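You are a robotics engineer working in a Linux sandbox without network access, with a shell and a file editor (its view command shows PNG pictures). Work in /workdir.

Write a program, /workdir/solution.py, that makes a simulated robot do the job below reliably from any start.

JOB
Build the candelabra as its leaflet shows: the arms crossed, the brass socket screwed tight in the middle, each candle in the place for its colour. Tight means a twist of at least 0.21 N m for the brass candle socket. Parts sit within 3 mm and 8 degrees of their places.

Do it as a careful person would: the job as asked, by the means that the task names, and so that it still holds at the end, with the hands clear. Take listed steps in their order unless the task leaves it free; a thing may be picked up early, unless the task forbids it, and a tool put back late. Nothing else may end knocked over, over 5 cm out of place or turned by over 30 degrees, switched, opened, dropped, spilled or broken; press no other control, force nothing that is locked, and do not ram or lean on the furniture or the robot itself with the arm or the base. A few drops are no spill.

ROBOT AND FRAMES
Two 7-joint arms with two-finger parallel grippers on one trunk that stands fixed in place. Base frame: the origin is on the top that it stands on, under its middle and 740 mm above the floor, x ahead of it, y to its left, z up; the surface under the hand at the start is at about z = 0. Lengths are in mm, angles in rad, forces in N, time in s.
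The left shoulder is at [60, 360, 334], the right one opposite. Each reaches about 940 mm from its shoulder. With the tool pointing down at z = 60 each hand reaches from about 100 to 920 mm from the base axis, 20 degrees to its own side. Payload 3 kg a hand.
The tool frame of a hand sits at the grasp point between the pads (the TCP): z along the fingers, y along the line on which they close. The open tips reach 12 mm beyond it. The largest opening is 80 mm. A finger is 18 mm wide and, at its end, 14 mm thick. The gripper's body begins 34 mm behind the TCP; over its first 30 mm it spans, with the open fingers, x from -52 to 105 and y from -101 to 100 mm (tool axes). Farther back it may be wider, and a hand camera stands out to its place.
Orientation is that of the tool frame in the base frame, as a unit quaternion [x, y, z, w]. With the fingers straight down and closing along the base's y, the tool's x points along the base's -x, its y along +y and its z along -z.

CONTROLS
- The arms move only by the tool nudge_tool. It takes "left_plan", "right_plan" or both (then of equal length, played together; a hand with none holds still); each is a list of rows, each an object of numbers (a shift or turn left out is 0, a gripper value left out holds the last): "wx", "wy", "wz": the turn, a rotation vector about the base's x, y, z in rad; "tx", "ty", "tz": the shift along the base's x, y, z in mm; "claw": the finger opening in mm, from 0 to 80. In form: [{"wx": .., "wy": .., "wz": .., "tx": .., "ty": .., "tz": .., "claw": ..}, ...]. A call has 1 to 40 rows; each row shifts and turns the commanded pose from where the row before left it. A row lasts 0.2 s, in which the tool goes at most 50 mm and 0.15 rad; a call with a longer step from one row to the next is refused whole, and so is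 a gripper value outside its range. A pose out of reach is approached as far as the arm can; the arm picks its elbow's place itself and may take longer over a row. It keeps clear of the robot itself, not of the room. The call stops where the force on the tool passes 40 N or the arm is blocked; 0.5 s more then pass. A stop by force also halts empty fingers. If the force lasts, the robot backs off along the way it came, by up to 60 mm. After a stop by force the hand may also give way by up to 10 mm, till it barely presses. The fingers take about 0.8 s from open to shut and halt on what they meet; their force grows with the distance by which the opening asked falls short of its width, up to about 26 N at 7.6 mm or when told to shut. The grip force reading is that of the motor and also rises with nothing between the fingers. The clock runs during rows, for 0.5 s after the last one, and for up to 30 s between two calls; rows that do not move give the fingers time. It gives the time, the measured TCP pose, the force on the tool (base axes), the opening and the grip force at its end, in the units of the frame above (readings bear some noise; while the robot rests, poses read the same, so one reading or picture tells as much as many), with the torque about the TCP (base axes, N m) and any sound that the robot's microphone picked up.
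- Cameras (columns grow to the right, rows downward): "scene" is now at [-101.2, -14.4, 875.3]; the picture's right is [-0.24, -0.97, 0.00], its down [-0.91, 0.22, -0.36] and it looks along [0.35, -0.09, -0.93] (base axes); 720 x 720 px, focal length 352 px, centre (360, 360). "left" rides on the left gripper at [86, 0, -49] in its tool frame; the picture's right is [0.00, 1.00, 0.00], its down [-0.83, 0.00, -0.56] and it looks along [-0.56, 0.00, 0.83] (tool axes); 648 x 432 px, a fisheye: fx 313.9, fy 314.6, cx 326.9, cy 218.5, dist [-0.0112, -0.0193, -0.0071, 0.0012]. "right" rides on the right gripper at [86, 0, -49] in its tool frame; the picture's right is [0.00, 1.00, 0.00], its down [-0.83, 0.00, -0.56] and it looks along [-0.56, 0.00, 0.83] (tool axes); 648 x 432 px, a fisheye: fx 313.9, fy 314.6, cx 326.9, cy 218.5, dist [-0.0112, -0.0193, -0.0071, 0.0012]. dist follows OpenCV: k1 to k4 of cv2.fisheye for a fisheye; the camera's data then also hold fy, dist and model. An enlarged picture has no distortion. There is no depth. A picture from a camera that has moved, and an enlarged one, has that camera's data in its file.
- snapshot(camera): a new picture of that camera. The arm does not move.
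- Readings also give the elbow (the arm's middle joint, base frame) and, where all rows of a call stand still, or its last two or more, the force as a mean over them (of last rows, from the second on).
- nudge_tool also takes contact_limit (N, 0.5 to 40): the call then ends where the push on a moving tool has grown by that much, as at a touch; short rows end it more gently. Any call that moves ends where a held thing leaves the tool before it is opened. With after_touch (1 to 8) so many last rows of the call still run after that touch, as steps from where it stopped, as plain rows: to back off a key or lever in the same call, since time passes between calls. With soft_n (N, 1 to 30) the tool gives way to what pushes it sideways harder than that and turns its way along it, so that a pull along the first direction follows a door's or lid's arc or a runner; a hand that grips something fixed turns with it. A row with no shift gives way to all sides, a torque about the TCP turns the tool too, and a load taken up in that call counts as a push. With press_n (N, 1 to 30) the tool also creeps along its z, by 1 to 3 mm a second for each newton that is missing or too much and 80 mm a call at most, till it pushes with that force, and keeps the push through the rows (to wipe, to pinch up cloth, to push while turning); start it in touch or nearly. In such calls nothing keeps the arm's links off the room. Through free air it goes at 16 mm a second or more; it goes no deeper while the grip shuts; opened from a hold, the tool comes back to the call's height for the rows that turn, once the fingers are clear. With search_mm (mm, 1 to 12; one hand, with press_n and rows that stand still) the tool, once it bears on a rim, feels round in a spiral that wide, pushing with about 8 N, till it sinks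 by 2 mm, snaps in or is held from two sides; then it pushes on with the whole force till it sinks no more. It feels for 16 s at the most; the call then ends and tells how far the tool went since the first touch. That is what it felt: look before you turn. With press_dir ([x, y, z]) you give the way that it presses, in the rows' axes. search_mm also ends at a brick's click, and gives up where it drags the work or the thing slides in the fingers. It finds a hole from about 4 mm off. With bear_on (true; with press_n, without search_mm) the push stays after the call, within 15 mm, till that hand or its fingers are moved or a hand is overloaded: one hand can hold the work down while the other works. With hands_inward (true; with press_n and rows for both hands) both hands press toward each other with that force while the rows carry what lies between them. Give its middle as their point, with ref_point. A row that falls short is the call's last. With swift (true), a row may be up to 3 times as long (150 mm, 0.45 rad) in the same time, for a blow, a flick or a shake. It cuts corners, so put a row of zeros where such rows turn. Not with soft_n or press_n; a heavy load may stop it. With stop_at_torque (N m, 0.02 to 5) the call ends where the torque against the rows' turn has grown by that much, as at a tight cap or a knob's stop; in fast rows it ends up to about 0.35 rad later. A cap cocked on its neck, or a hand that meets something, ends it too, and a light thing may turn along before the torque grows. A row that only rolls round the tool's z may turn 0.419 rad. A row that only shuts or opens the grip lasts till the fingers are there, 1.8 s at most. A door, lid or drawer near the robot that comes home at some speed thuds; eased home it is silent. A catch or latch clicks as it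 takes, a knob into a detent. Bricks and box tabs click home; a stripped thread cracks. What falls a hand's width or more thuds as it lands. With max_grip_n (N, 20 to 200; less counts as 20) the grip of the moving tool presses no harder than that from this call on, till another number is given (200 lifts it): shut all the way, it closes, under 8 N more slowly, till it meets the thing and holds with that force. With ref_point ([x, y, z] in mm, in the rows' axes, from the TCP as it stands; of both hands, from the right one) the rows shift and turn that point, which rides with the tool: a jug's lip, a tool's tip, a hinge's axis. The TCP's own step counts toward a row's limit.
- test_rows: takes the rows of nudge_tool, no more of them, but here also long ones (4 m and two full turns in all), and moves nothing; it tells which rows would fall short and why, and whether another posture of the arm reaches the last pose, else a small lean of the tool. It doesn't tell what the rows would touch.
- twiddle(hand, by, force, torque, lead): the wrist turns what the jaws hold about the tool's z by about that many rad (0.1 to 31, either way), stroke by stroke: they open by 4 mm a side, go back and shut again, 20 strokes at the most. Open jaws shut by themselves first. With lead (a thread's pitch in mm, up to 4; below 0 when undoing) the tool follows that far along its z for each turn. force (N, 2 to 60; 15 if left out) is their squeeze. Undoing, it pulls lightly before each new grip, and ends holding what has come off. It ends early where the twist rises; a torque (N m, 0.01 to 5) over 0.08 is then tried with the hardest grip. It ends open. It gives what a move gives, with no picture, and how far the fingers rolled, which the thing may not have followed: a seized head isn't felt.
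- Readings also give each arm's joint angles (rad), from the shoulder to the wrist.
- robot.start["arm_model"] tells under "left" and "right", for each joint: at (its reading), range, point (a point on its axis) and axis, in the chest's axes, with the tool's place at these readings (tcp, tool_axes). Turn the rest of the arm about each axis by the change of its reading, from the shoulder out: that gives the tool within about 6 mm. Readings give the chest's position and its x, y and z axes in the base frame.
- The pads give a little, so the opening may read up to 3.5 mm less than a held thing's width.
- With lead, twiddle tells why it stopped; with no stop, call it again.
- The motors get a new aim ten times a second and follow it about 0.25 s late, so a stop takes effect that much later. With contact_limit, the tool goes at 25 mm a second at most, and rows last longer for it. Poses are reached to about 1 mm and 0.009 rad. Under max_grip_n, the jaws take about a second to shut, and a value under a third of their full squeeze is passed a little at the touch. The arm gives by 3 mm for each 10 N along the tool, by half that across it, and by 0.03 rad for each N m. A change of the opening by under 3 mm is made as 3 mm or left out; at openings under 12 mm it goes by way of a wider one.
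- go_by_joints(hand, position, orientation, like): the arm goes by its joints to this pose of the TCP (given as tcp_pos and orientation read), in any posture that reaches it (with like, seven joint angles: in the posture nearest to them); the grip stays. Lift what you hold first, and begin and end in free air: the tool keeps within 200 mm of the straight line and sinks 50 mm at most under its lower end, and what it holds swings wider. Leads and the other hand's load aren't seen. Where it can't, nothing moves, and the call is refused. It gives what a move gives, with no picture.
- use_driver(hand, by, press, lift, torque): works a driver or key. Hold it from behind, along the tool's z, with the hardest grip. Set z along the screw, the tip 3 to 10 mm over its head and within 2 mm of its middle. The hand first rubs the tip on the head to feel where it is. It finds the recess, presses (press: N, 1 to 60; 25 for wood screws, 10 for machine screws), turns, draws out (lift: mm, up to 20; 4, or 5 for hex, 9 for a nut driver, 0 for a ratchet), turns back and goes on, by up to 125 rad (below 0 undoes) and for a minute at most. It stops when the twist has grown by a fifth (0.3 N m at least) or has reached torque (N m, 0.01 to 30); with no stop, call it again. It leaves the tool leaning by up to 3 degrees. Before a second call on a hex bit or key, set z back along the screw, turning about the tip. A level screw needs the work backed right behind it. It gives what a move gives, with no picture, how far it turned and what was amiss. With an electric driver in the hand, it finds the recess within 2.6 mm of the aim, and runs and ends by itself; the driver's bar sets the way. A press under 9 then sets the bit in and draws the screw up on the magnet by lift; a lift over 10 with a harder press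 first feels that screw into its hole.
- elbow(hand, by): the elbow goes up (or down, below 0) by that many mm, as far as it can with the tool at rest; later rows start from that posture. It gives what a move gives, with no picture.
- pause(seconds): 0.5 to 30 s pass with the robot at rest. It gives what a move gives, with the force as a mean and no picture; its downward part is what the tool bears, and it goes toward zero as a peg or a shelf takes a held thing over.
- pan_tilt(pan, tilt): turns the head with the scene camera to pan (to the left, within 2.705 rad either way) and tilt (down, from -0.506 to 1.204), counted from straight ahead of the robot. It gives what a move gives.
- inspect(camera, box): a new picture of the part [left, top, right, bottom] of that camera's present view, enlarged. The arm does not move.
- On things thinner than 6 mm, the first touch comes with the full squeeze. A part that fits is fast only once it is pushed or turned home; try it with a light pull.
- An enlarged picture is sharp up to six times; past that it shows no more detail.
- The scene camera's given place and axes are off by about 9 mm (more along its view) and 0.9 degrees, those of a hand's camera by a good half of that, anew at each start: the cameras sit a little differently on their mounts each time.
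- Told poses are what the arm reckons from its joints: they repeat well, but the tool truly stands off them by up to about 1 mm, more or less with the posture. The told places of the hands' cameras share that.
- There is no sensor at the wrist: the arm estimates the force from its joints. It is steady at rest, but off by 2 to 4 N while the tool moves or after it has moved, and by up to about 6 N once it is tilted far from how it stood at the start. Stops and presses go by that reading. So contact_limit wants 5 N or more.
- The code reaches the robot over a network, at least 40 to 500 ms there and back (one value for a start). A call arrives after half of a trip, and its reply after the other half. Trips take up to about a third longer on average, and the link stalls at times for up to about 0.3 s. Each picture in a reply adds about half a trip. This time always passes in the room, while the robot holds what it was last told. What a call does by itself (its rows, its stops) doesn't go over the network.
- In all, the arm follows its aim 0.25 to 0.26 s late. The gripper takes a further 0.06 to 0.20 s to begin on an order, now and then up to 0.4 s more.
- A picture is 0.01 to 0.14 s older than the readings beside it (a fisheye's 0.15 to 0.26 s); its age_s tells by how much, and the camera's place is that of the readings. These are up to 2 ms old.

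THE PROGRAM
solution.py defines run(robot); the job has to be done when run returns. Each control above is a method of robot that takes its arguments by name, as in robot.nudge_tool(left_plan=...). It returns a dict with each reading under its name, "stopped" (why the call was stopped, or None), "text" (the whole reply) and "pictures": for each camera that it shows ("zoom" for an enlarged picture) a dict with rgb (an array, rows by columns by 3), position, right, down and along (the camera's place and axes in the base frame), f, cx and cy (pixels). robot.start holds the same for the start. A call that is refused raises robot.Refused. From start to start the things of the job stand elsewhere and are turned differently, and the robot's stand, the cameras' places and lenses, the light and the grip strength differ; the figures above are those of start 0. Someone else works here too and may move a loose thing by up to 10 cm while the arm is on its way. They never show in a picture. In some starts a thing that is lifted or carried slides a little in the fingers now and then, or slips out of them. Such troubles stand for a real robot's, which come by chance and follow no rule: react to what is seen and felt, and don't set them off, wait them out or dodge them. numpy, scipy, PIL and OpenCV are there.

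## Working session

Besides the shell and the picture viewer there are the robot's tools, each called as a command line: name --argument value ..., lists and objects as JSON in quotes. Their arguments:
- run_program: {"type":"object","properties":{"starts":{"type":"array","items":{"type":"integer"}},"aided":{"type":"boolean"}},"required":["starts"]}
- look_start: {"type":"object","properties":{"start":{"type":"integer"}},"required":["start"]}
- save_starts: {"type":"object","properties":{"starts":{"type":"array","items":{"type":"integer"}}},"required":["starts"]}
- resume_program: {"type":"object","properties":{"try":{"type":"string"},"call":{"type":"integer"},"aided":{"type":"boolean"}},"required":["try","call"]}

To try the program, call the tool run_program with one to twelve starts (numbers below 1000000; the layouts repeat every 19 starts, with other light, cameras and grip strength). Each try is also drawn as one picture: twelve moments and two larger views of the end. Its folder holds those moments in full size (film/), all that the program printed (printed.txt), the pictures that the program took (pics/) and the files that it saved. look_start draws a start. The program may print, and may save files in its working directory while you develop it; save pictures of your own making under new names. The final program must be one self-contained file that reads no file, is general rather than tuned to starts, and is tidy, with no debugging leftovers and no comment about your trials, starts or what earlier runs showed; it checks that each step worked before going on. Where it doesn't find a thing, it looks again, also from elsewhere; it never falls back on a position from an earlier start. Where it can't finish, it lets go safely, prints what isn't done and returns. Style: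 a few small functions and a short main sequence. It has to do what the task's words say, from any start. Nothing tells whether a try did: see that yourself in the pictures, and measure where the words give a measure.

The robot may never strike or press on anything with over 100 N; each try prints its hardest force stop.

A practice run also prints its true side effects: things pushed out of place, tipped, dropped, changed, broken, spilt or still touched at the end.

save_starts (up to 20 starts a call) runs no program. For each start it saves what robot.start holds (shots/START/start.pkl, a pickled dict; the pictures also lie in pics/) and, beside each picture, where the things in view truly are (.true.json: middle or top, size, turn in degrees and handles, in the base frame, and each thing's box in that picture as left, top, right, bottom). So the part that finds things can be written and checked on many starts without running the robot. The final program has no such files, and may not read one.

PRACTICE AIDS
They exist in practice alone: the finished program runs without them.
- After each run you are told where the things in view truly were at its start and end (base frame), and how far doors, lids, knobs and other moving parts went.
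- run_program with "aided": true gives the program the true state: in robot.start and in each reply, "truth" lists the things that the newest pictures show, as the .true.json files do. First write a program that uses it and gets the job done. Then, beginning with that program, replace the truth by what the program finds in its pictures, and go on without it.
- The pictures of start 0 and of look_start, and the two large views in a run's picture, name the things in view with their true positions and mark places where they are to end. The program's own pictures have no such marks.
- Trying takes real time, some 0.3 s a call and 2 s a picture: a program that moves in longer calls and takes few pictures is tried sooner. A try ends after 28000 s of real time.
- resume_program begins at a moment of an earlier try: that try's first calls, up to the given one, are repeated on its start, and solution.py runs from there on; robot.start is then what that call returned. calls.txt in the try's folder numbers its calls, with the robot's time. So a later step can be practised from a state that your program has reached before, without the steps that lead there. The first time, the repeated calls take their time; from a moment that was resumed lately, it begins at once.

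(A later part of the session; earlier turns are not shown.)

run_program --starts '[50,51,52,53,54,55,56,57,59,60,67,68]'

```text
start 50: the program ran to its end; ended at 926 s after 672 calls; force stops 1, the hardest at 40 N; side effects: cb ball on the floor; picture: runs/022_start50/film.png
truly, at the start (base frame, mm): candelabra foot middle [230.0, -44.0, 67.0], turned 144.0 degrees; long wooden bead middle [299.0, -254.0, 17.0], turned 110.0 degrees; long candle arm middle [331.0, 222.0, 13.0], turned -87.0 degrees; round wooden bead middle [606.0, -9.0, 13.0], turned -85.0 degrees; short candle arm middle [151.0, 165.0, 13.0], turned -46.0 degrees; brass collar middle [423.0, -8.0, 6.0], turned 18.0 degrees; drip pan middle [283.0, -324.0, 5.0], turned -112.0 degrees; drip pan middle [274.0, -492.0, 5.0], turned 34.0 degrees; silver candle socket middle [425.0, -104.0, 20.0], turned -168.0 degrees; silver candle socket middle [204.0, -319.0, 20.0], turned 160.0 degrees; drip pan middle [371.0, -490.0, 5.0], turned 23.0 degrees; silver candle socket middle [378.0, -385.0, 20.0], turned 93.0 degrees; drip pan middle [387.0, -189.0, 5.0], turned 59.0 degrees; silver candle socket middle [426.0, -404.0, 20.0], turned -154.0 degrees; red dinner candle middle [407.0, 162.0, 50.0], turned -87.0 degrees; cream dinner candle middle [402.0, 254.0, 50.0], turned -87.0 degrees
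truly, at the end (base frame, mm): candelabra foot middle [230.0, -43.0, 67.0], turned 143.0 degrees; long wooden bead middle [230.0, -43.0, 47.0], turned 119.0 degrees; long candle arm middle [230.0, -43.0, 77.0], turned -127.0 degrees; short candle arm middle [151.0, 165.0, 13.0], turned -46.0 degrees; brass collar middle [423.0, -8.0, 6.0], turned 18.0 degrees; drip pan middle [283.0, -324.0, 5.0], turned -112.0 degrees; drip pan middle [274.0, -492.0, 5.0], turned 34.0 degrees; silver candle socket middle [425.0, -104.0, 20.0], turned -168.0 degrees; silver candle socket middle [370.0, -300.0, 20.0], turned -110.0 degrees; drip pan middle [371.0, -490.0, 5.0], turned 23.0 degrees; silver candle socket middle [350.0, -401.0, 20.0], turned -118.0 degrees; drip pan middle [387.0, -189.0, 5.0], turned 59.0 degrees; silver candle socket middle [426.0, -404.0, 20.0], turned -154.0 degrees; red dinner candle middle [407.0, 162.0, 50.0], turned -87.0 degrees; cream dinner candle middle [402.0, 254.0, 50.0], turned -87.0 degrees; cream dinner candle middle [410.0, 116.0, 50.0], turned -87.0 degrees
Not done (gave up): round bead, short arm, brass collar, drip pan, brass socket, drip pan, drip pan, drip pan,
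sim 925 setbacks 6

start 51: the program ran to its end; ended at 1250 s after 876 calls; force stops 0; side effects: none; picture: runs/022_start51/film.png
truly, at the start (base frame, mm): candelabra foot middle [145.0, -104.0, 67.0], turned -73.0 degrees; long wooden bead middle [490.0, -91.0, 17.0], turned -73.0 degrees; long candle arm middle [270.0, 120.0, 13.0], turned -90.0 degrees; round wooden bead middle [289.0, -61.0, 13.0], turned -107.0 degrees; short candle arm middle [315.0, 130.0, 13.0], turned -90.0 degrees; brass collar middle [403.0, 49.0, 6.0], turned -131.0 degrees; drip pan middle [413.0, -162.0, 5.0], turned -165.0 degrees; drip pan middle [252.0, -394.0, 5.0], turned 49.0 degrees; silver candle socket middle [350.0, -304.0, 20.0], turned 91.0 degrees; drip pan middle [215.0, -578.0, 5.0], turned -5.0 degrees; silver candle socket middle [386.0, -229.0, 20.0], turned 152.0 degrees; drip pan middle [199.0, -484.0, 5.0], turned 43.0 degrees; silver candle socket middle [368.0, -436.0, 20.0], turned 178.0 degrees; drip pan middle [333.0, -155.0, 5.0], turned 47.0 degrees; silver candle socket middle [297.0, -631.0, 20.0], turned -136.0 degrees; red dinner candle middle [506.0, 140.0, 50.0], turned -71.0 degrees
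truly, at the end (base frame, mm): candelabra foot middle [388.0, -60.0, 67.0], turned -67.0 degrees; long wooden bead middle [388.0, -60.0, 47.0], turned -121.0 degrees; long candle arm middle [388.0, -60.0, 76.0], turned -70.0 degrees; round wooden bead middle [388.0, -60.0, 86.0], turned 169.0 degrees; short candle arm middle [388.0, -59.0, 111.0], turned -161.0 degrees; drip pan middle [389.0, -59.0, 124.0], turned 108.0 degrees; drip pan middle [324.0, -81.0, 112.0], turned 6.0 degrees; silver candle socket middle [350.0, -304.0, 20.0], turned 91.0 degrees; drip pan middle [422.0, -153.0, 77.0], turned 14.0 degrees; silver candle socket middle [386.0, -229.0, 20.0], turned 152.0 degrees; drip pan middle [457.0, -24.0, 5.0], turned 52.0 degrees; silver candle socket middle [368.0, -436.0, 20.0], turned 178.0 degrees; drip pan middle [354.0, 35.0, 77.0], turned 20.0 degrees; silver candle socket middle [297.0, -631.0, 20.0], turned -136.0 degrees; red dinner candle middle [506.0, 140.0, 50.0], turned -71.0 degrees; cream dinner candle middle [476.0, 227.0, 50.0], turned -71.0 degrees
Not done (gave up): drip pan, silver socket, silver socket, silver socket, silver socket, red candle, cream ca
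sim 1250 setbacks 8

start 52: the program ran to its end; ended at 627 s after 382 calls; force stops 0; side effects: none; picture: runs/022_start52/film.png
truly, at the start (base frame, mm): candelabra foot middle [373.0, -104.0, 67.0], turned 169.0 degrees; long wooden bead middle [347.0, 195.0, 17.0], turned -85.0 degrees; long candle arm middle [293.0, 181.0, 13.0], turned -85.0 degrees; round wooden bead middle [113.0, -178.0, 13.0], turned 16.0 degrees; short candle arm middle [37.0, 143.0, 13.0], turned 30.0 degrees; brass collar middle [237.0, 91.0, 6.0], turned -13.0 degrees; drip pan middle [257.0, -87.0, 5.0], turned -178.0 degrees; drip pan middle [291.0, -296.0, 5.0], turned 123.0 degrees; silver candle socket middle [362.0, -298.0, 20.0], turned -126.0 degrees; silver candle socket middle [355.0, -208.0, 20.0], turned 142.0 degrees; drip pan middle [430.0, -608.0, 5.0], turned 129.0 degrees; silver candle socket middle [454.0, -326.0, 20.0], turned 29.0 degrees; drip pan middle [249.0, -200.0, 5.0], turned -68.0 degrees; silver candle socket middle [397.0, -444.0, 20.0], turned 177.0 degrees; red dinner candle middle [436.0, 149.0, 50.0], turned -73.0 degrees; cream dinner candle middle [410.0, 237.0, 50.0], turned -73.0 degrees
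truly, at the end (base frame, mm): candelabra foot middle [373.0, -104.0, 67.0], turned 169.0 degrees; long wooden bead middle [347.0, 195.0, 17.0], turned -85.0 degrees; long candle arm middle [293.0, 181.0, 13.0], turned -85.0 degrees; round wooden bead middle [113.0, -178.0, 13.0], turned 16.0 degrees; short candle arm middle [37.0, 143.0, 13.0], turned 30.0 degrees; brass collar middle [237.0, 91.0, 6.0], turned -13.0 degrees; drip pan middle [257.0, -87.0, 5.0], turned -178.0 degrees; drip pan middle [291.0, -296.0, 5.0], turned 123.0 degrees; silver candle socket middle [362.0, -298.0, 20.0], turned -126.0 degrees; drip pan middle [286.0, -599.0, 5.0], turned 31.0 degrees; silver candle socket middle [355.0, -208.0, 20.0], turned 142.0 degrees; drip pan middle [430.0, -608.0, 5.0], turned 129.0 degrees; silver candle socket middle [454.0, -326.0, 20.0], turned 29.0 degrees; drip pan middle [249.0, -200.0, 5.0], turned -68.0 degrees; silver candle socket middle [397.0, -444.0, 20.0], turned 177.0 degrees; red dinner candle middle [436.0, 149.0, 50.0], turned -73.0 degrees
Not done (gave up): long bead, long arm, round bead, short arm, brass collar, drip pan, brass socket, drip pan
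sim 626 setbacks 6

start 53: the program ran to its end; ended at 1622 s after 1206 calls; force stops 0; side effects: none; picture: runs/022_start53/film.png
truly, at the start (base frame, mm): candelabra foot middle [298.0, 47.0, 67.0], turned -84.0 degrees; long wooden bead middle [525.0, 247.0, 17.0], turned -120.0 degrees; long candle arm middle [264.0, 249.0, 13.0], turned -91.0 degrees; round wooden bead middle [185.0, 417.0, 13.0], turned -91.0 degrees; short candle arm middle [312.0, 310.0, 13.0], turned -90.0 degrees; brass collar middle [520.0, 382.0, 6.0], turned -56.0 degrees; drip pan middle [416.0, -84.0, 5.0], turned 146.0 degrees; drip pan middle [440.0, 40.0, 5.0], turned -147.0 degrees; silver candle socket middle [186.0, 62.0, 20.0], turned -151.0 degrees; drip pan middle [165.0, -36.0, 5.0], turned -20.0 degrees; silver candle socket middle [377.0, -187.0, 20.0], turned 161.0 degrees; drip pan middle [420.0, -426.0, 5.0], turned 113.0 degrees; silver candle socket middle [283.0, -229.0, 20.0], turned -25.0 degrees; drip pan middle [141.0, -253.0, 5.0], turned -103.0 degrees; silver candle socket middle [206.0, -297.0, 20.0], turned -22.0 degrees; red dinner candle middle [425.0, 287.0, 50.0], turned -80.0 degrees
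truly, at the end (base frame, mm): candelabra foot middle [299.0, 46.0, 67.0], turned -84.0 degrees; long candle arm middle [298.0, 46.0, 76.0], turned -176.0 degrees; round wooden bead middle [299.0, 46.0, 86.0], turned 78.0 degrees; short candle arm middle [299.0, 46.0, 111.0], turned -89.0 degrees; drip pan middle [198.0, 39.0, 77.0], turned -151.0 degrees; drip pan middle [299.0, 46.0, 124.0], turned -177.0 degrees; silver candle socket middle [298.0, 114.0, 131.0], turned -103.0 degrees; drip pan middle [300.0, -22.0, 112.0], turned 72.0 degrees; silver candle socket middle [398.0, 53.0, 96.0], turned 105.0 degrees; drip pan middle [398.0, 53.0, 77.0], turned -110.0 degrees; silver candle socket middle [299.0, -21.0, 131.0], turned -11.0 degrees; drip pan middle [298.0, 114.0, 112.0], turned 14.0 degrees; silver candle socket middle [198.0, 39.0, 96.0], turned 103.0 degrees; red dinner candle middle [138.0, 320.0, 10.0], turned -47.0 degrees; cream dinner candle middle [410.0, 378.0, 50.0], turned -80.0 degrees; cream dinner candle middle [433.0, 242.0, 50.0], turned -80.0 degrees
Not done (gave up): red candle, cream candle, cream candle, orange candle, orange candle
sim 1622 setbacks 9

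start 54: the program ran to its end; ended at 1453 s after 1031 calls; force stops 0; side effects: none; picture: runs/022_start54/film.png
truly, at the start (base frame, mm): candelabra foot middle [231.0, 9.0, 67.0], turned 124.0 degrees; long wooden bead middle [285.0, 154.0, 17.0], turned -66.0 degrees; long candle arm middle [485.0, 61.0, 13.0], turned -158.0 degrees; round wooden bead middle [233.0, 153.0, 13.0], turned -8.0 degrees; short candle arm middle [358.0, 308.0, 13.0], turned -92.0 degrees; brass collar middle [210.0, 305.0, 6.0], turned -156.0 degrees; drip pan middle [308.0, -167.0, 5.0], turned -35.0 degrees; drip pan middle [168.0, -206.0, 5.0], turned -52.0 degrees; silver candle socket middle [542.0, -48.0, 20.0], turned 89.0 degrees; drip pan middle [335.0, -503.0, 5.0], turned -37.0 degrees; silver candle socket middle [396.0, -254.0, 20.0], turned 41.0 degrees; drip pan middle [409.0, -67.0, 5.0], turned -19.0 degrees; silver candle socket middle [413.0, -317.0, 20.0], turned -122.0 degrees; drip pan middle [224.0, -409.0, 5.0], turned 51.0 degrees; silver candle socket middle [464.0, -409.0, 20.0], turned 6.0 degrees; red dinner candle middle [450.0, 250.0, 50.0], turned -90.0 degrees
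truly, at the end (base frame, mm): candelabra foot middle [232.0, 9.0, 67.0], turned 124.0 degrees; long wooden bead middle [232.0, 8.0, 47.0], turned -15.0 degrees; long candle arm middle [232.0, 9.0, 76.0], turned -59.0 degrees; round wooden bead middle [232.0, 8.0, 86.0], turned -68.0 degrees; short candle arm middle [232.0, 8.0, 111.0], turned -148.0 degrees; brass collar middle [232.0, 8.0, 114.0], turned 127.0 degrees; drip pan middle [284.0, -77.0, 77.0], turned -64.0 degrees; drip pan middle [174.0, -27.0, 112.0], turned -80.0 degrees; silver candle socket middle [181.0, 95.0, 96.0], turned -59.0 degrees; drip pan middle [181.0, 94.0, 77.0], turned -22.0 degrees; silver candle socket middle [284.0, -77.0, 96.0], turned -64.0 degrees; drip pan middle [232.0, 8.0, 124.0], turned -35.0 degrees; silver candle socket middle [289.0, 44.0, 131.0], turned 85.0 degrees; drip pan middle [289.0, 44.0, 112.0], turned -21.0 degrees; silver candle socket middle [174.0, -28.0, 131.0], turned 68.0 degrees; red dinner candle middle [232.0, 8.0, 186.0], turned -92.0 degrees
sim 1452 setbacks 5

start 55: the program ran to its end; ended at 1807 s after 1228 calls; force stops 0; side effects: none; picture: runs/022_start55/film.png
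truly, at the start (base frame, mm): candelabra foot middle [155.0, -66.0, 67.0], turned -87.0 degrees; long wooden bead middle [167.0, 247.0, 17.0], turned 114.0 degrees; long candle arm middle [66.0, 122.0, 13.0], turned -180.0 degrees; round wooden bead middle [187.0, 184.0, 13.0], turned -28.0 degrees; short candle arm middle [401.0, 417.0, 13.0], turned 158.0 degrees; brass collar middle [353.0, 19.0, 6.0], turned 89.0 degrees; drip pan middle [251.0, -374.0, 5.0], turned 27.0 degrees; drip pan middle [255.0, -457.0, 5.0], turned -87.0 degrees; silver candle socket middle [232.0, -163.0, 20.0], turned -117.0 degrees; drip pan middle [197.0, -291.0, 5.0], turned 146.0 degrees; silver candle socket middle [346.0, -265.0, 20.0], turned -62.0 degrees; drip pan middle [173.0, -207.0, 5.0], turned 177.0 degrees; silver candle socket middle [286.0, -218.0, 20.0], turned -162.0 degrees; drip pan middle [349.0, -129.0, 5.0], turned 66.0 degrees; silver candle socket middle [346.0, -376.0, 20.0], turned -115.0 degrees; red dinner candle middle [394.0, 226.0, 50.0], turned -54.0 degrees
truly, at the end (base frame, mm): candelabra foot middle [251.0, 98.0, 67.0], turned -60.0 degrees; long wooden bead middle [250.0, 98.0, 47.0], turned 80.0 degrees; long candle arm middle [251.0, 98.0, 76.0], turned -65.0 degrees; round wooden bead middle [251.0, 98.0, 86.0], turned 116.0 degrees; short candle arm middle [251.0, 98.0, 111.0], turned -154.0 degrees; brass collar middle [251.0, 98.0, 114.0], turned 70.0 degrees; drip pan middle [311.0, 127.0, 112.0], turned -48.0 degrees; drip pan middle [189.0, 68.0, 112.0], turned -80.0 degrees; silver candle socket middle [209.0, 189.0, 96.0], turned -48.0 degrees; drip pan middle [251.0, 98.0, 124.0], turned -7.0 degrees; silver candle socket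 middle [189.0, 68.0, 131.0], turned -12.0 degrees; drip pan middle [293.0, 7.0, 77.0], turned 115.0 degrees; silver candle socket middle [293.0, 7.0, 96.0], turned -107.0 degrees; drip pan middle [209.0, 188.0, 77.0], turned 137.0 degrees; silver candle socket middle [312.0, 127.0, 131.0], turned -28.0 degrees; red dinner candle middle [250.0, 98.0, 186.0], turned -36.0 degrees
sim 1807 setbacks 6

start 56: the program ran to its end; ended at 759 s after 540 calls; force stops 0; side effects: none; picture: runs/022_start56/film.png
truly, at the start (base frame, mm): candelabra foot middle [437.0, -110.0, 67.0], turned 91.0 degrees; long wooden bead middle [511.0, 78.0, 17.0], turned -72.0 degrees; long candle arm middle [113.0, -46.0, 13.0], turned -100.0 degrees; round wooden bead middle [589.0, -124.0, 13.0], turned -105.0 degrees; short candle arm middle [170.0, 216.0, 13.0], turned 1.0 degrees; brass collar middle [533.0, 318.0, 6.0], turned 124.0 degrees; drip pan middle [175.0, -381.0, 5.0], turned -83.0 degrees; drip pan middle [245.0, -183.0, 5.0], turned -76.0 degrees; silver candle socket middle [337.0, -122.0, 20.0], turned 132.0 degrees; drip pan middle [269.0, -489.0, 5.0], turned -32.0 degrees; silver candle socket middle [413.0, -415.0, 20.0], turned 13.0 degrees; drip pan middle [370.0, -557.0, 5.0], turned -138.0 degrees; silver candle socket middle [461.0, -457.0, 20.0], turned 178.0 degrees; drip pan middle [412.0, -255.0, 5.0], turned -157.0 degrees; red dinner candle middle [388.0, 144.0, 50.0], turned -98.0 degrees; cream dinner candle middle [401.0, 235.0, 50.0], turned -98.0 degrees
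truly, at the end (base frame, mm): candelabra foot middle [437.0, -110.0, 67.0], turned 91.0 degrees; long wooden bead middle [437.0, -111.0, 47.0], turned -43.0 degrees; long candle arm middle [387.0, -59.0, 13.0], turned -111.0 degrees; round wooden bead middle [589.0, -124.0, 13.0], turned -105.0 degrees; short candle arm middle [170.0, 216.0, 13.0], turned 1.0 degrees; brass collar middle [533.0, 318.0, 6.0], turned 124.0 degrees; drip pan middle [161.0, -380.0, 5.0], turned -105.0 degrees; drip pan middle [245.0, -183.0, 5.0], turned -76.0 degrees; silver candle socket middle [287.0, -83.0, 20.0], turned 130.0 degrees; drip pan middle [269.0, -489.0, 5.0], turned -32.0 degrees; silver candle socket middle [413.0, -415.0, 20.0], turned 13.0 degrees; drip pan middle [370.0, -557.0, 5.0], turned -138.0 degrees; silver candle socket middle [461.0, -457.0, 20.0], turned 178.0 degrees; drip pan middle [571.0, 19.0, 5.0], turned -127.0 degrees; silver candle socket middle [282.0, -635.0, 20.0], turned -2.0 degrees; red dinner candle middle [387.0, 144.0, 50.0], turned -98.0 degrees
Not done (gave up): long arm, round bead, short arm, brass collar, drip pan, brass socket, drip pan, drip pan,
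sim 759 setbacks 11

start 57: the program ran to its end; ended at 1432 s after 961 calls; force stops 0; side effects: none; picture: runs/022_start57/film.png
truly, at the start (base frame, mm): candelabra foot middle [365.0, -228.0, 67.0], turned -72.0 degrees; long wooden bead middle [294.0, 277.0, 17.0], turned -40.0 degrees; long candle arm middle [254.0, 0.0, 13.0], turned -6.0 degrees; round wooden bead middle [251.0, -154.0, 13.0], turned 72.0 degrees; short candle arm middle [567.0, 180.0, 13.0], turned -128.0 degrees; brass collar middle [514.0, -45.0, 6.0], turned -167.0 degrees; drip pan middle [179.0, -148.0, 5.0], turned 23.0 degrees; drip pan middle [204.0, -335.0, 5.0], turned 81.0 degrees; silver candle socket middle [576.0, -143.0, 20.0], turned 11.0 degrees; drip pan middle [285.0, -600.0, 5.0], turned 72.0 degrees; silver candle socket middle [429.0, -392.0, 20.0], turned -42.0 degrees; silver candle socket middle [331.0, -403.0, 20.0], turned 121.0 degrees; drip pan middle [177.0, -228.0, 5.0], turned -89.0 degrees; silver candle socket middle [220.0, -441.0, 20.0], turned 13.0 degrees; red dinner candle middle [452.0, 149.0, 50.0], turned -97.0 degrees; cream dinner candle middle [464.0, 240.0, 50.0], turned -97.0 degrees
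truly, at the end (base frame, mm): candelabra foot middle [365.0, -227.0, 67.0], turned -72.0 degrees; long wooden bead middle [365.0, -227.0, 47.0], turned -119.0 degrees; long candle arm middle [365.0, -227.0, 76.0], turned -76.0 degrees; round wooden bead middle [364.0, -227.0, 86.0], turned 40.0 degrees; short candle arm middle [365.0, -227.0, 111.0], turned -169.0 degrees; brass collar middle [364.0, -227.0, 114.0], turned 144.0 degrees; drip pan middle [365.0, -227.0, 124.0], turned 3.0 degrees; drip pan middle [340.0, -130.0, 77.0], turned -85.0 degrees; silver candle socket middle [616.0, -153.0, 13.0], turned 80.0 degrees; drip pan middle [390.0, -324.0, 77.0], turned 161.0 degrees; silver candle socket middle [389.0, -324.0, 96.0], turned 62.0 degrees; drip pan middle [432.0, -214.0, 112.0], turned -37.0 degrees; silver candle socket middle [298.0, -240.0, 131.0], turned 163.0 degrees; drip pan middle [298.0, -240.0, 112.0], turned 117.0 degrees; silver candle socket middle [339.0, -130.0, 96.0], turned 151.0 degrees; red dinner candle middle [452.0, 149.0, 50.0], turned -97.0 degrees
Not done (gave up): silver socket, red candle, cream candle, cream candle, orange candle, orange candle
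sim 1431 setbacks 10

start 59: the program ran to its end; ended at 1992 s after 1384 calls; force stops 0; side effects: none; picture: runs/022_start59/film.png
truly, at the start (base frame, mm): candelabra foot middle [361.0, 15.0, 67.0], turned -72.0 degrees; long wooden bead middle [320.0, 259.0, 17.0], turned 73.0 degrees; long candle arm middle [220.0, 166.0, 13.0], turned -70.0 degrees; round wooden bead middle [471.0, 466.0, 13.0], turned 156.0 degrees; short candle arm middle [574.0, 236.0, 13.0], turned -101.0 degrees; drip pan middle [337.0, 183.0, 5.0], turned 59.0 degrees; drip pan middle [372.0, -367.0, 5.0], turned 177.0 degrees; silver candle socket middle [544.0, 60.0, 20.0], turned -82.0 degrees; drip pan middle [76.0, -180.0, 5.0], turned 46.0 degrees; silver candle socket middle [297.0, -170.0, 20.0], turned -38.0 degrees; drip pan middle [160.0, 1.0, 5.0], turned -96.0 degrees; silver candle socket middle [279.0, -250.0, 20.0], turned 140.0 degrees; drip pan middle [155.0, -91.0, 5.0], turned -85.0 degrees; silver candle socket middle [291.0, -304.0, 20.0], turned 171.0 degrees; red dinner candle middle [440.0, 250.0, 50.0], turned -83.0 degrees; cream dinner candle middle [429.0, 342.0, 50.0], turned -83.0 degrees
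truly, at the end (base frame, mm): candelabra foot middle [362.0, 15.0, 67.0], turned -73.0 degrees; long wooden bead middle [362.0, 15.0, 47.0], turned 87.0 degrees; long candle arm middle [362.0, 15.0, 76.0], turned -75.0 degrees; round wooden bead middle [362.0, 15.0, 86.0], turned 78.0 degrees; short candle arm middle [362.0, 15.0, 111.0], turned -169.0 degrees; drip pan middle [296.0, 3.0, 112.0], turned 172.0 degrees; drip pan middle [336.0, 111.0, 77.0], turned -37.0 degrees; silver candle socket middle [296.0, 3.0, 131.0], turned -117.0 degrees; drip pan middle [430.0, 28.0, 112.0], turned 176.0 degrees; silver candle socket middle [388.0, -82.0, 96.0], turned 148.0 degrees; drip pan middle [388.0, -81.0, 77.0], turned -149.0 degrees; silver candle socket middle [336.0, 111.0, 96.0], turned 111.0 degrees; drip pan middle [362.0, 15.0, 124.0], turned 62.0 degrees; silver candle socket middle [367.0, -104.0, 13.0], turned 40.0 degrees; red dinner candle middle [440.0, 250.0, 50.0], turned -83.0 degrees; cream dinner candle middle [429.0, 342.0, 50.0], turned -83.0 degrees
Not done (gave up): silver socket, red candle, cream candle, cream candle, orange candle, orange candle
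sim 1992 setbacks 13

start 60: the program ran to its end; ended at 1753 s after 1274 calls; force stops 0; side effects: none; picture: runs/022_start60/film.png
truly, at the start (base frame, mm): candelabra foot middle [220.0, 60.0, 67.0], turned 41.0 degrees; long wooden bead middle [568.0, 484.0, 17.0], turned -45.0 degrees; long candle arm middle [167.0, 333.0, 13.0], turned -100.0 degrees; round wooden bead middle [623.0, 391.0, 13.0], turned 2.0 degrees; short candle arm middle [288.0, 239.0, 13.0], turned 57.0 degrees; brass collar middle [374.0, 447.0, 6.0], turned 157.0 degrees; drip pan middle [336.0, -378.0, 5.0], turned 172.0 degrees; drip pan middle [348.0, -37.0, 5.0], turned 154.0 degrees; silver candle socket middle [423.0, 8.0, 20.0], turned -30.0 degrees; drip pan middle [518.0, 63.0, 5.0], turned -38.0 degrees; silver candle socket middle [363.0, -218.0, 20.0], turned 36.0 degrees; drip pan middle [147.0, -100.0, 5.0], turned 179.0 degrees; silver candle socket middle [214.0, -297.0, 20.0], turned 75.0 degrees; drip pan middle [109.0, -233.0, 5.0], turned -85.0 degrees; silver candle socket middle [460.0, -252.0, 20.0], turned -161.0 degrees; red dinner candle middle [459.0, 307.0, 50.0], turned -88.0 degrees
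truly, at the end (base frame, mm): candelabra foot middle [220.0, 62.0, 67.0], turned 39.0 degrees; long candle arm middle [220.0, 62.0, 76.0], turned 36.0 degrees; round wooden bead middle [220.0, 62.0, 86.0], turned 9.0 degrees; short candle arm middle [220.0, 62.0, 111.0], turned 123.0 degrees; drip pan middle [183.0, 119.0, 112.0], turned -161.0 degrees; drip pan middle [300.0, 122.0, 77.0], turned -156.0 degrees; silver candle socket middle [300.0, 122.0, 96.0], turned 22.0 degrees; drip pan middle [220.0, 62.0, 124.0], turned 15.0 degrees; silver candle socket middle [257.0, 4.0, 131.0], turned 40.0 degrees; drip pan middle [256.0, 5.0, 112.0], turned -44.0 degrees; silver candle socket middle [183.0, 119.0, 131.0], turned 108.0 degrees; drip pan middle [139.0, 3.0, 77.0], turned 126.0 degrees; silver candle socket middle [139.0, 3.0, 96.0], turned -127.0 degrees; red dinner candle middle [172.0, 31.0, 83.0], turned 75.0 degrees; cream dinner candle middle [455.0, 399.0, 50.0], turned -88.0 degrees; cream dinner candle middle [461.0, 261.0, 50.0], turned -88.0 degrees
Not done (gave up): red candle, cream candle, cream candle, orange candle, orange candle
sim 1752 setbacks 10

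start 67: the program ran to its end; ended at 549 s after 456 calls; force stops 1, the hardest at 40 N; side effects: none; picture: runs/022_start67/film.png
truly, at the start (base frame, mm): candelabra foot middle [196.0, -193.0, 67.0], turned 143.0 degrees; long wooden bead middle [232.0, -58.0, 17.0], turned -106.0 degrees; long candle arm middle [255.0, 130.0, 13.0], turned -90.0 degrees; round wooden bead middle [481.0, -185.0, 13.0], turned -56.0 degrees; short candle arm middle [333.0, 88.0, 13.0], turned -63.0 degrees; brass collar middle [356.0, 287.0, 6.0], turned -176.0 degrees; drip pan middle [147.0, -40.0, 5.0], turned 32.0 degrees; drip pan middle [384.0, -580.0, 5.0], turned -179.0 degrees; silver candle socket middle [453.0, -85.0, 20.0], turned -113.0 degrees; silver candle socket middle [320.0, -213.0, 20.0], turned -158.0 degrees; drip pan middle [390.0, -280.0, 5.0], turned -90.0 degrees; silver candle socket middle [265.0, -413.0, 20.0], turned -157.0 degrees; drip pan middle [408.0, -175.0, 5.0], turned 170.0 degrees; silver candle socket middle [441.0, -491.0, 20.0], turned 79.0 degrees; red dinner candle middle [450.0, 114.0, 50.0], turned -85.0 degrees; cream dinner candle middle [443.0, 205.0, 50.0], turned -85.0 degrees
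truly, at the end (base frame, mm): candelabra foot middle [270.0, -141.0, 67.0], turned 165.0 degrees; long wooden bead middle [232.0, -58.0, 17.0], turned -106.0 degrees; long candle arm middle [255.0, 130.0, 13.0], turned -90.0 degrees; round wooden bead middle [541.0, -178.0, 13.0], turned -65.0 degrees; short candle arm middle [333.0, 88.0, 13.0], turned -63.0 degrees; brass collar middle [356.0, 287.0, 6.0], turned -176.0 degrees; drip pan middle [189.0, 79.0, 5.0], turned 18.0 degrees; drip pan middle [384.0, -580.0, 5.0], turned -179.0 degrees; silver candle socket middle [453.0, -85.0, 20.0], turned -113.0 degrees; drip pan middle [98.0, -455.0, 5.0], turned -163.0 degrees; silver candle socket middle [320.0, -213.0, 20.0], turned -158.0 degrees; drip pan middle [390.0, -280.0, 5.0], turned -90.0 degrees; drip pan middle [390.0, -381.0, 5.0], turned 125.0 degrees; silver candle socket middle [441.0, -491.0, 20.0], turned 79.0 degrees; red dinner candle middle [450.0, 114.0, 50.0], turned -85.0 degrees; cream dinner candle middle [443.0, 205.0, 50.0], turned -85.0 degrees
Not done (gave up): long bead, long arm, round bead, short arm, brass collar, drip pan, brass socket, drip pan
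sim 549 setbacks 6

start 68: the program ran to its end; ended at 1290 s after 955 calls; force stops 0; side effects: none; picture: runs/022_start68/film.png
truly, at the start (base frame, mm): candelabra foot middle [273.0, -45.0, 67.0], turned -3.0 degrees; long wooden bead middle [448.0, 0.0, 17.0], turned 0.0 degrees; long candle arm middle [219.0, 331.0, 13.0], turned -55.0 degrees; round wooden bead middle [555.0, 372.0, 13.0], turned -116.0 degrees; short candle arm middle [140.0, 27.0, 13.0], turned 82.0 degrees; brass collar middle [522.0, 254.0, 6.0], turned -144.0 degrees; drip pan middle [151.0, -163.0, 5.0], turned -72.0 degrees; drip pan middle [252.0, -494.0, 5.0], turned -53.0 degrees; silver candle socket middle [538.0, -62.0, 20.0], turned 92.0 degrees; drip pan middle [190.0, -246.0, 5.0], turned -86.0 degrees; silver candle socket middle [364.0, -290.0, 20.0], turned 55.0 degrees; drip pan middle [421.0, -146.0, 5.0], turned -75.0 degrees; silver candle socket middle [426.0, -363.0, 20.0], turned 126.0 degrees; drip pan middle [339.0, -212.0, 5.0], turned -139.0 degrees; silver candle socket middle [376.0, -433.0, 20.0], turned -83.0 degrees; red dinner candle middle [421.0, 244.0, 50.0], turned -103.0 degrees
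truly, at the end (base frame, mm): candelabra foot middle [273.0, -45.0, 67.0], turned -3.0 degrees; long wooden bead middle [273.0, -45.0, 47.0], turned -20.0 degrees; long candle arm middle [273.0, -45.0, 76.0], turned 86.0 degrees; round wooden bead middle [273.0, -45.0, 86.0], turned 177.0 degrees; short candle arm middle [273.0, -45.0, 111.0], turned 175.0 degrees; drip pan middle [267.0, -145.0, 77.0], turned -106.0 degrees; drip pan middle [232.0, -37.0, 123.0], turned -103.0 degrees; silver candle socket middle [538.0, -62.0, 20.0], turned 92.0 degrees; drip pan middle [190.0, -246.0, 5.0], turned -86.0 degrees; silver candle socket middle [364.0, -290.0, 20.0], turned 55.0 degrees; drip pan middle [273.0, -45.0, 124.0], turned -52.0 degrees; silver candle socket middle [426.0, -363.0, 20.0], turned 126.0 degrees; drip pan middle [280.0, 55.0, 77.0], turned -143.0 degrees; silver candle socket middle [376.0, -433.0, 20.0], turned -83.0 degrees; red dinner candle middle [421.0, 244.0, 50.0], turned -103.0 degrees; cream dinner candle middle [441.0, 334.0, 50.0], turned -103.0 degrees
Not done (gave up): drip pan, drip pan, silver socket, silver socket, silver socket, silver socket, red candle
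sim 1290 setbacks 8
```

```bash
cd /workdir/dev; for k in 50 51 52 53 54 55 56 57 59 60 67 68; do echo == $k; grep -E "PRINT|DRAG|TOPPLE|INJECT|Error" ../runs/022_start$k/log.txt | sed 's/  */ /g; s/PRINT Setback: /!! /; s/^ \?\([0-9]*\) [0-9.]*|/\1/' | grep -v "injected\|Not done" | cut -c1-90; done
```

```text
== 50
145 DRAG left long arm cost 3.4 at [330.73 222.24] -> [330.73 362.24 0. ]
318 INJECT way round bead [383.1 -80.3 186.1]
379 !! the round bead is not in its place
451 !! the round bead is not in its place
523 !! the round bead is not in its place
605 !! the round bead is not in its place
670 !! the round bead is not in its place
== 51
440 !! the drip pan slipped out of the fingers
654 INJECT lift drip pan [ 251.8 -393.2 47.5]
719 INJECT way drip pan [456.7 -26. 263.1]
787 !! the drip pan is not in its place
802 !! no way to move the drip pan
811 !! no way to move the drip pan
865 !! no way to move the drip pan
874 !! no way to move the drip pan
== 52
142 !! the left arm did not get through
172 !! the left arm did not get through
208 !! the left arm did not get through
281 !! the left arm did not get through
347 !! the left arm did not get through
380 !! the left arm did not get through
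== 53
584 INJECT way drip pan [ 421.3 -106.2 150.4]
678 INJECT way drip pan [298.2 113.9 212.2]
843 INJECT lift silver socket [550.2 320.2 61.8]
1004 INJECT way red candle [316.1 78.5 309.7]
1071 !! the red candle is not in its place
1122 !! no way to move the red candle
1141 !! no way to move the red candle
1160 !! no way to move the red candle
1205 !! no way to move the red candle
== 54
187 INJECT way drip pan [ 427.4 -327.1 90.2]
318 INJECT way short arm [345.5 47.7 245.8]
419 INJECT lift brass socket [570.1 400.6 61.8]
778 INJECT lift silver socket [ 411.9 -318. 62.1]
977 INJECT lift orange candle [449.3 294.6 107.6]
== 55
176 !! the right arm did not get through
615 INJECT lift drip pan [ 255.1 -457.8 47.5]
687 !! the right arm did not get through
787 INJECT way silver socket [337.1 -80.4 324.7]
937 INJECT lift red candle [394.3 225.8 108.2]
1010 INJECT way cream candle [284.3 226.2 326.5]
== 56
157 DRAG right drip pan cost 5.3 at [ 175.09 -380.9 ] -> [ 245.09 -310.9 0. ]
166 !! the fingers missed the drip pan
209 !! no way to move the drip pan
286 !! the silver socket is not where it was
306 !! no way to move the silver socket
388 !! no way to move the drip pan
433 INJECT way long arm [420.8 -76.2 202.6]
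445 !! no way to move the long arm
453 !! no way to move the long arm
461 !! no way to move the long arm
519 !! no way to move the long arm
532 DRAG right drip pan cost 8.0 at [ 160.37 -379.39] -> [ 300.37 -309.39 0. ]
537 !! the fingers did not get around the drip pan
== 57
188 !! the drip pan is not where it was
676 INJECT way silver socket [ 340.4 -131.8 189.4]
764 INJECT lift silver socket [ 575. -140.8 62. ]
792 !! no way to move the silver socket
879 !! no way to move the silver socket
889 !! no way to move the silver socket
898 !! no way to move the silver socket
907 !! no way to move the silver socket
950 !! no way to move the silver socket
959 !! no way to move the silver socket
== 59
387 !! the brass socket is not where it was
860 INJECT lift drip pan [335.5 183.5 47.6]
933 INJECT lift drip pan [ 76.1 -178.5 47. ]
1001 INJECT way silver socket [216.3 -73.7 188.2]
1129 INJECT way silver socket [305.6 -17.2 229.9]
1177 !! the silver socket is not where it was
1215 !! no way to move the silver socket
1258 !! the silver socket is not where it was
1312 !! no way to move the silver socket
1321 !! no way to move the silver socket
1330 !! no way to move the silver socket
1361 !! no way to move the silver socket
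1381 !! the silver socket is not where it was
== 60
124 DRAG right long arm cost 3.4 at [166.27 332.52] -> [236.27 332.52 0. ]
172 INJECT lift brass collar [374.5 447.2 48.3]
459 !! the brass socket slipped out of the fingers
613 INJECT way drip pan [243.7 -77. 89.2]
817 INJECT lift silver socket [ 362.8 -217.7 62. ]
893 INJECT way red candle [219.9 59.5 306.7]
969 !! the red candle is not in its place
1041 !! the red candle is not in its place
1123 !! the red candle is not in its place
1198 !! the red candle is not in its place
1272 !! the red candle is not in its place
== 67
194 DRAG right drip pan cost 5.1 at [ 93.34 -466.47] -> [ 233.34 -466.47 0. ]
202 !! the fingers missed the drip pan
228 DRAG right drip pan cost 9.6 at [ 92.3 -460.75] -> [ 232.3 -460.75 0. ]
235 !! the fingers missed the drip pan
260 DRAG right drip pan cost 10.4 at [ 93.33 -460.73] -> [ 233.33 -460.73 0. ]
264 !! the fingers did not get around the drip pan
317 DRAG right drip pan cost 12.6 at [ 94.53 -459.75] -> [ 234.53 -459.75 0. ]
324 !! the fingers missed the drip pan
408 DRAG right drip pan cost 13.6 at [ 93.38 -459.85] -> [ 233.38 -459.85 0. ]
421 !! the fingers missed the drip pan
445 DRAG right drip pan cost 9.7 at [ 90.63 -464.32] -> [ 230.63 -464.32 0. ]
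453 !! the fingers missed the drip pan
== 68
277 INJECT way brass collar [363.3 0.8 184.1]
328 INJECT lift drip pan [ 421.1 -145.7 47.3]
586 INJECT way drip pan [204.8 -36.4 212.4]
655 !! the drip pan is not in its place
732 !! the drip pan is not in its place
806 !! the drip pan is not in its place
881 !! the drip pan is not in its place
953 !! the drip pan is not in its place
```

```bash
cd /workdir/dev; x(){ echo == $1; ./w $1 $2 $3 140 | grep -v "fit \|oracle"; }; x 021_start41 362 369; grep blob ../runs/021_start41/log.txt | awk '$1+0>=369 && $1+0<=400' | grep collar | cut -c1-170;  x 019_start21 326 331; x 021_start44 367 372; x 021_start43 607 611; x 021_start43 764 768; x 022_start51 436 440; x 022_start60 455 459
```

```text
== 021_start41
364 l by=[0.33 -0.05 -28.04] -> [374.2 448.5 35.7] F [1.3 -0.9 1.0] gap 40.3 0.1 stops so far: 1 the hardest at 40 N
365 l cl=10 by=[0. 0. -22.] -> [373.8 448.2 13.6] F [0.2 -0.3 1.6] gap 40.3 0.0 stops so far: 1 the hardest at 40 N
366 l claw=0.0 -> [373.9 448.2 13.5] F [0.1 -0.2 1.4] gap 22.7 43.7 stops so far: 1 the hardest at 40 N
367 l by=[0. 0. 45.] -> [374.2 448.3 58.6] F [1.6 2.6 -0.2] gap 22.7 43.9 stops so far: 1 the hardest at 40 N
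368 go_by l [612.26 360.0 357.48] -> [609.8 376.1 339.9] F [1.8 -1.6 -0.3] gap 0.0 31.7 q [-0.27 0.01 0.24 2.04 -0. 1.1 -0.04] STOPPED stopp
369 l claw=36.0 -> [609.5 377.3 339.3] F [2.1 0.0 0.0] gap 36.1 0.0 stops so far: 1 the hardest at 40 N
369 PRINT Setback: the brass collar slipped out of the fingers
369 RECOVER 
369 CHECKPOINT 369 recover
 382  620.2|    blob [608.1  367.91] [0.38 0.37 0.25] ('brass collar', '[613.44 370.57   0.  ] yaw 0.000 lean 0.000', '0.64')
== 019_start21
326 l by=[-0.2 -0.86 -27.96] -> [574.1 237.1 36.1] F [0.3 -0.2 0.6] gap 45.2 0.1 
327 l cl=10 by=[0. 0. -22.] -> [573.9 237.1 14.1] F [0.6 0.1 0.8] gap 45.2 0.1 
328 l claw=0.0 -> [573.9 237.2 14.2] F [0.4 0.5 1.2] gap 26.9 26.7 
329 l by=[0. 0. 45.] -> [573.8 237.1 59.1] F [1.0 0.2 -0.8] gap 26.9 27.1 
330 go_by l [362.35 15.7 223.0] -> [481.5 73.3 165.6] F [-12.7 -20.4 15.0] gap 0.0 21.5 q [0.46 0.14 0.13 2.4 -0.02 0.55 0.9] STOPPED stoppe
330 PRINT Setback: the short arm slipped out of the fingers
330 RECOVER 
== 021_start44
367 l by=[0.62 0.22 -27.95] -> [464.0 333.4 36.2] F [-2.0 -0.8 0.8] gap 39.9 0.1 
368 l cl=10 by=[0. 0. -22.] -> [464.2 333.4 14.2] F [-0.7 -0.2 -0.1] gap 39.9 0.0 
369 l claw=0.0 -> [464.5 333.4 14.2] F [-1.0 0.3 -0.1] gap 23.2 26.7 
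370 l by=[0. 0. 45.] -> [464.1 333.4 59.2] F [0.1 0.2 0.1] gap 24.1 0.2 
371 go_by l [552.59 333.96 125.45] -> [464.3 333.4 59.1] F [0.3 0.1 0.0] gap 0.0 21.6 q [0.07 0.23 0. 2.69 0.02 0.22 -1.52] STOPPED stopped:
372 l claw=36.0 -> [464.3 333.4 59.1] F [0.1 0.2 0.2] gap 36.0 0.0 
372 PRINT Setback: the brass collar slipped out of the fingers
372 RECOVER 
372 CHECKPOINT 372 recover
== 021_start43
607 l cl=10 by=[0. 0. -22.] -> [230.9 0.1 14.0] F [0.9 2.4 2.5] gap 62.0 0.0 
608 l claw=0.0 -> [230.9 0.1 14.1] F [0.8 2.2 2.5] gap 45.2 20.7 
609 l by=[0. 0. 45.] -> [230.7 0.9 58.9] F [1.4 -0.4 2.1] gap 45.2 20.7 
610 go_by l [319.57 0.65 125.04] -> [306.4 -1.3 114.6] F [1.5 1.7 0.4] gap 0.0 16.5 q [0.95 0.11 0.02 2.61 0.02 0.42 -0.88] STOPPED stopped:
611 l claw=58.0 -> [306.6 -1.4 113.6] F [1.4 1.5 0.5] gap 57.7 0.1 
611 PRINT Setback: the drip pan slipped out of the fingers
611 RECOVER 
611 CHECKPOINT 611 recover
== 021_start43
764 l cl=10 by=[0. 0. -22.] -> [250.8 21.2 29.2] F [-1.4 2.5 0.2] gap 43.3 0.1 
765 l claw=0.0 -> [250.7 21.3 29.2] F [-1.5 2.5 0.0] gap 27.3 20.6 
766 l by=[0. 0. 45.] -> [250.8 21.4 73.9] F [-0.1 0.7 -1.4] gap 27.3 21.5 
767 go_by l [338.54 21.23 140.04] -> [339.4 21.0 141.1] F [-0.3 0.8 1.2] gap 0.0 16.7 q [0.85 0.04 0.03 2.6 0. 0.49 -0.69] STOPPED stopped: 
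768 l claw=39.5 -> [339.3 21.0 140.9] F [-0.4 0.9 1.2] gap 40.2 0.1 
768 PRINT Setback: the silver socket slipped out of the fingers
768 RECOVER 
768 CHECKPOINT 768 recover
== 022_start51
436 r by=[-0.21 0.54 -27.33] -> [210.3 0.5 36.6] F [-0.7 0.7 2.2] gap 61.6 0.0 
437 r cl=10 by=[0. 0. -22.] -> [210.1 0.5 14.8] F [0.5 0.4 1.5] gap 61.6 0.0 
438 r claw=0.0 -> [210.1 0.4 14.9] F [0.4 0.4 1.6] gap 43.7 44.1 
439 r by=[0. 0. 45.] -> [210.3 0.4 59.2] F [0.0 0.6 0.2] gap 16.8 0.0 STOPPED row 4: the held thing left the tool; the commanded pose is now
440 r claw=58.0 -> [210.3 0.4 59.0] F [0.0 0.5 0.2] gap 58.5 0.0 
440 PRINT Setback: the drip pan slipped out of the fingers
440 RECOVER 
440 CHECKPOINT 440 recover
== 022_start60
455 r by=[0.07 0.64 -27.93] -> [410.2 -139.1 51.2] F [-1.0 -0.9 0.3] gap 45.8 0.1 
456 r cl=10 by=[0. 0. -22.] -> [409.5 -139.3 28.6] F [-1.2 0.8 -0.6] gap 45.8 0.0 
457 r claw=0.0 -> [409.5 -139.4 28.7] F [-1.5 0.6 0.0] gap 29.5 21.9 
458 r by=[0. 0. 45.] -> [409.6 -139.1 73.7] F [-1.7 -0.9 1.7] gap 0.0 17.6 STOPPED row 4: the held thing left the tool; the commanded pose i
459 r claw=42.0 -> [409.6 -139.1 73.3] F [-1.1 -0.6 1.8] gap 41.9 0.0 
459 PRINT Setback: the brass socket slipped out of the fingers
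459 RECOVER 
459 CHECKPOINT 459 recover
```

```bash
cd /workdir/dev; ./s 022_start52 | head -20; ./w 022_start52 128 142 230;  ./w 022_start55 168 176 230; ./w 022_start55 682 687 230
```

```text
78 FILL 0 long bead
131 rehearse [373 -104 0] yaw -0.141 1.27
131 rehearse [373 -104 0] yaw 1.430 1.37
135 TAKE left short arm 6 at [37 144] -> [530 340 0]
142 !! the left arm did not get through
152 FILL 0 long bead
166 TAKE left short arm 6 at [36 144] -> [530 340 0]
172 !! the left arm did not get through
182 FILL 0 long bead
202 TAKE left short arm 6 at [36 144] -> [530 340 0]
208 !! the left arm did not get through
218 FILL 0 long bead
275 TAKE left short arm 6 at [36 144] -> [530 340 0]
281 !! the left arm did not get through
291 FILL 0 long bead
341 TAKE left short arm 6 at [37 144] -> [530 340 0]
347 !! the left arm did not get through
357 FILL 0 long bead
374 TAKE left short arm 6 at [36 143] -> [530 340 0]
380 !! the left arm did not get through
131 CHECKPOINT 131 surveyed
131 rehearse [373.01 -104.47 0.] yaw -0.141 1.27
131 rehearse [373.01 -104.47 0.] yaw 1.430 1.37
131 SET_ASIDE short arm [37.06 144.39 0.] yaw 0.520
135 TAKE left short arm cost 6.5 at [37.06 144.39] -> [530. 340. 0.]
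136 l claw=44.0 -> [158.0 172.6 369.6] F [-0.1 -1.3 0.0] gap 43.9 0.1 
137 go_by l [368.84 73.86 294.78] -> [369.3 73.7 294.4] F [1.7 -2.6 -2.8] gap 43.9 0.0 q [0.46 -0.49 0.47 2.78 -1.16 0.62 -1.2] 
138 go_by l [125.59 144.9 131.65] -> [126.3 144.5 131.3] F [-1.8 0.5 1.7] gap 43.9 0.0 q [-0.11 -0.1 0.89 2.88 -2.34 -0.46 -2.34] 
139 go left {'position': [37.59 144.9 65.65]} REFUSED it found no way there; nothing moved
140 go_by l [84.23 151.43 95.04] -> [84.6 151.1 94.6] F [-2.4 1.5 -1.0] gap 43.9 0.0 q [0.01 0.08 0.99 2.88 -2.54 -0.24 -1.95] 
141 go left {'position': [37.59 144.9 65.65]} REFUSED it found no way there; nothing moved
142 l by=[-46.64 -6.53 -29.38 -0.05 0.02 0.] -> [68.8 149.9 83.1] F [-0.7 -1.0 2.5] gap 43.9 0.1 left hand out of reach approached as far as the arm can: row 1 (row 1: the arm would meet the robot's body; short by 7.0 mm and 0.0 r
142 PRINT Setback: the left arm did not get through
142 RECOVER 
142 CHECKPOINT 142 recover
168 go_by r [167.32 246.89 73.91] -> [167.0 247.1 74.0] F [-1.0 -2.2 0.3] gap 42.0 0.0 q [1.16 0.56 0.22 2.12 -0. 0.25 -0.5] 
170 fit locate LONG_BEAD [166.81 247.42 -0.21] moved [-0.33 -0.19 -0.21] seen 0.73
171 r by=[-0.33 -0.19 -28.21] -> [167.0 246.4 45.9] F [0.5 -0.1 -1.2] gap 42.0 0.0 
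172 r cl=10 by=[0. 0. -22.] -> [167.1 246.9 24.2] F [-1.1 -0.3 -1.1] gap 42.0 0.1 
173 r claw=0.0 -> [167.2 246.7 23.7] F [-1.0 -0.3 -1.3] gap 24.9 36.7 
174 r by=[0. 0. 45.] -> [166.9 246.4 68.3] F [-0.5 -1.3 -0.6] gap 24.9 37.1 
175 go right {'position': [166.45 246.8 178.42]} REFUSED it found no way there; nothing moved
176 r by=[-0.55 0.1 109.73] -> [166.4 247.5 159.8] F [-0.9 -2.5 -0.6] gap 24.9 37.1 right hand out of reach approached as far as the arm can: row 4 (row 4: the arm would meet the other arm; short by 18.0 mm and 0.0 rad)
176 PRINT Setback: the right arm did not get through
176 RECOVER 
176 CHECKPOINT 176 recover
682 r by=[-2.62 -2.43 10.35 -0.01 0.01 -0.] -> [239.4 -379.8 75.2] F [-0.4 0.4 -1.6] gap 43.8 37.2 
683 go right {'position': [251.0 -374.93 108.83]} REFUSED it found no way there; nothing moved
684 go right {'position': [242.87 -379.43 89.8]} REFUSED it found no way there; nothing moved
685 r by=[3.52 -0.19 14.87 -0. -0.01 -0.] -> [243.0 -378.8 89.8] F [-0.3 -0.2 -1.3] gap 43.8 36.5 
686 go right {'position': [251.0 -374.93 108.83]} REFUSED it found no way there; nothing moved
687 r by=[8.13 4.5 19.03 0.01 -0.04 0.] -> [245.0 -378.3 95.1] F [0.5 -0.4 -1.8] gap 43.8 36.5 right hand out of reach approached as far as the arm can: row 1 (row 1: the arm would meet the robot's body; short by 4.0 mm and 0.0 ra
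687 PRINT Setback: the right arm did not get through
687 RECOVER 
687 CHECKPOINT 687 recover
```

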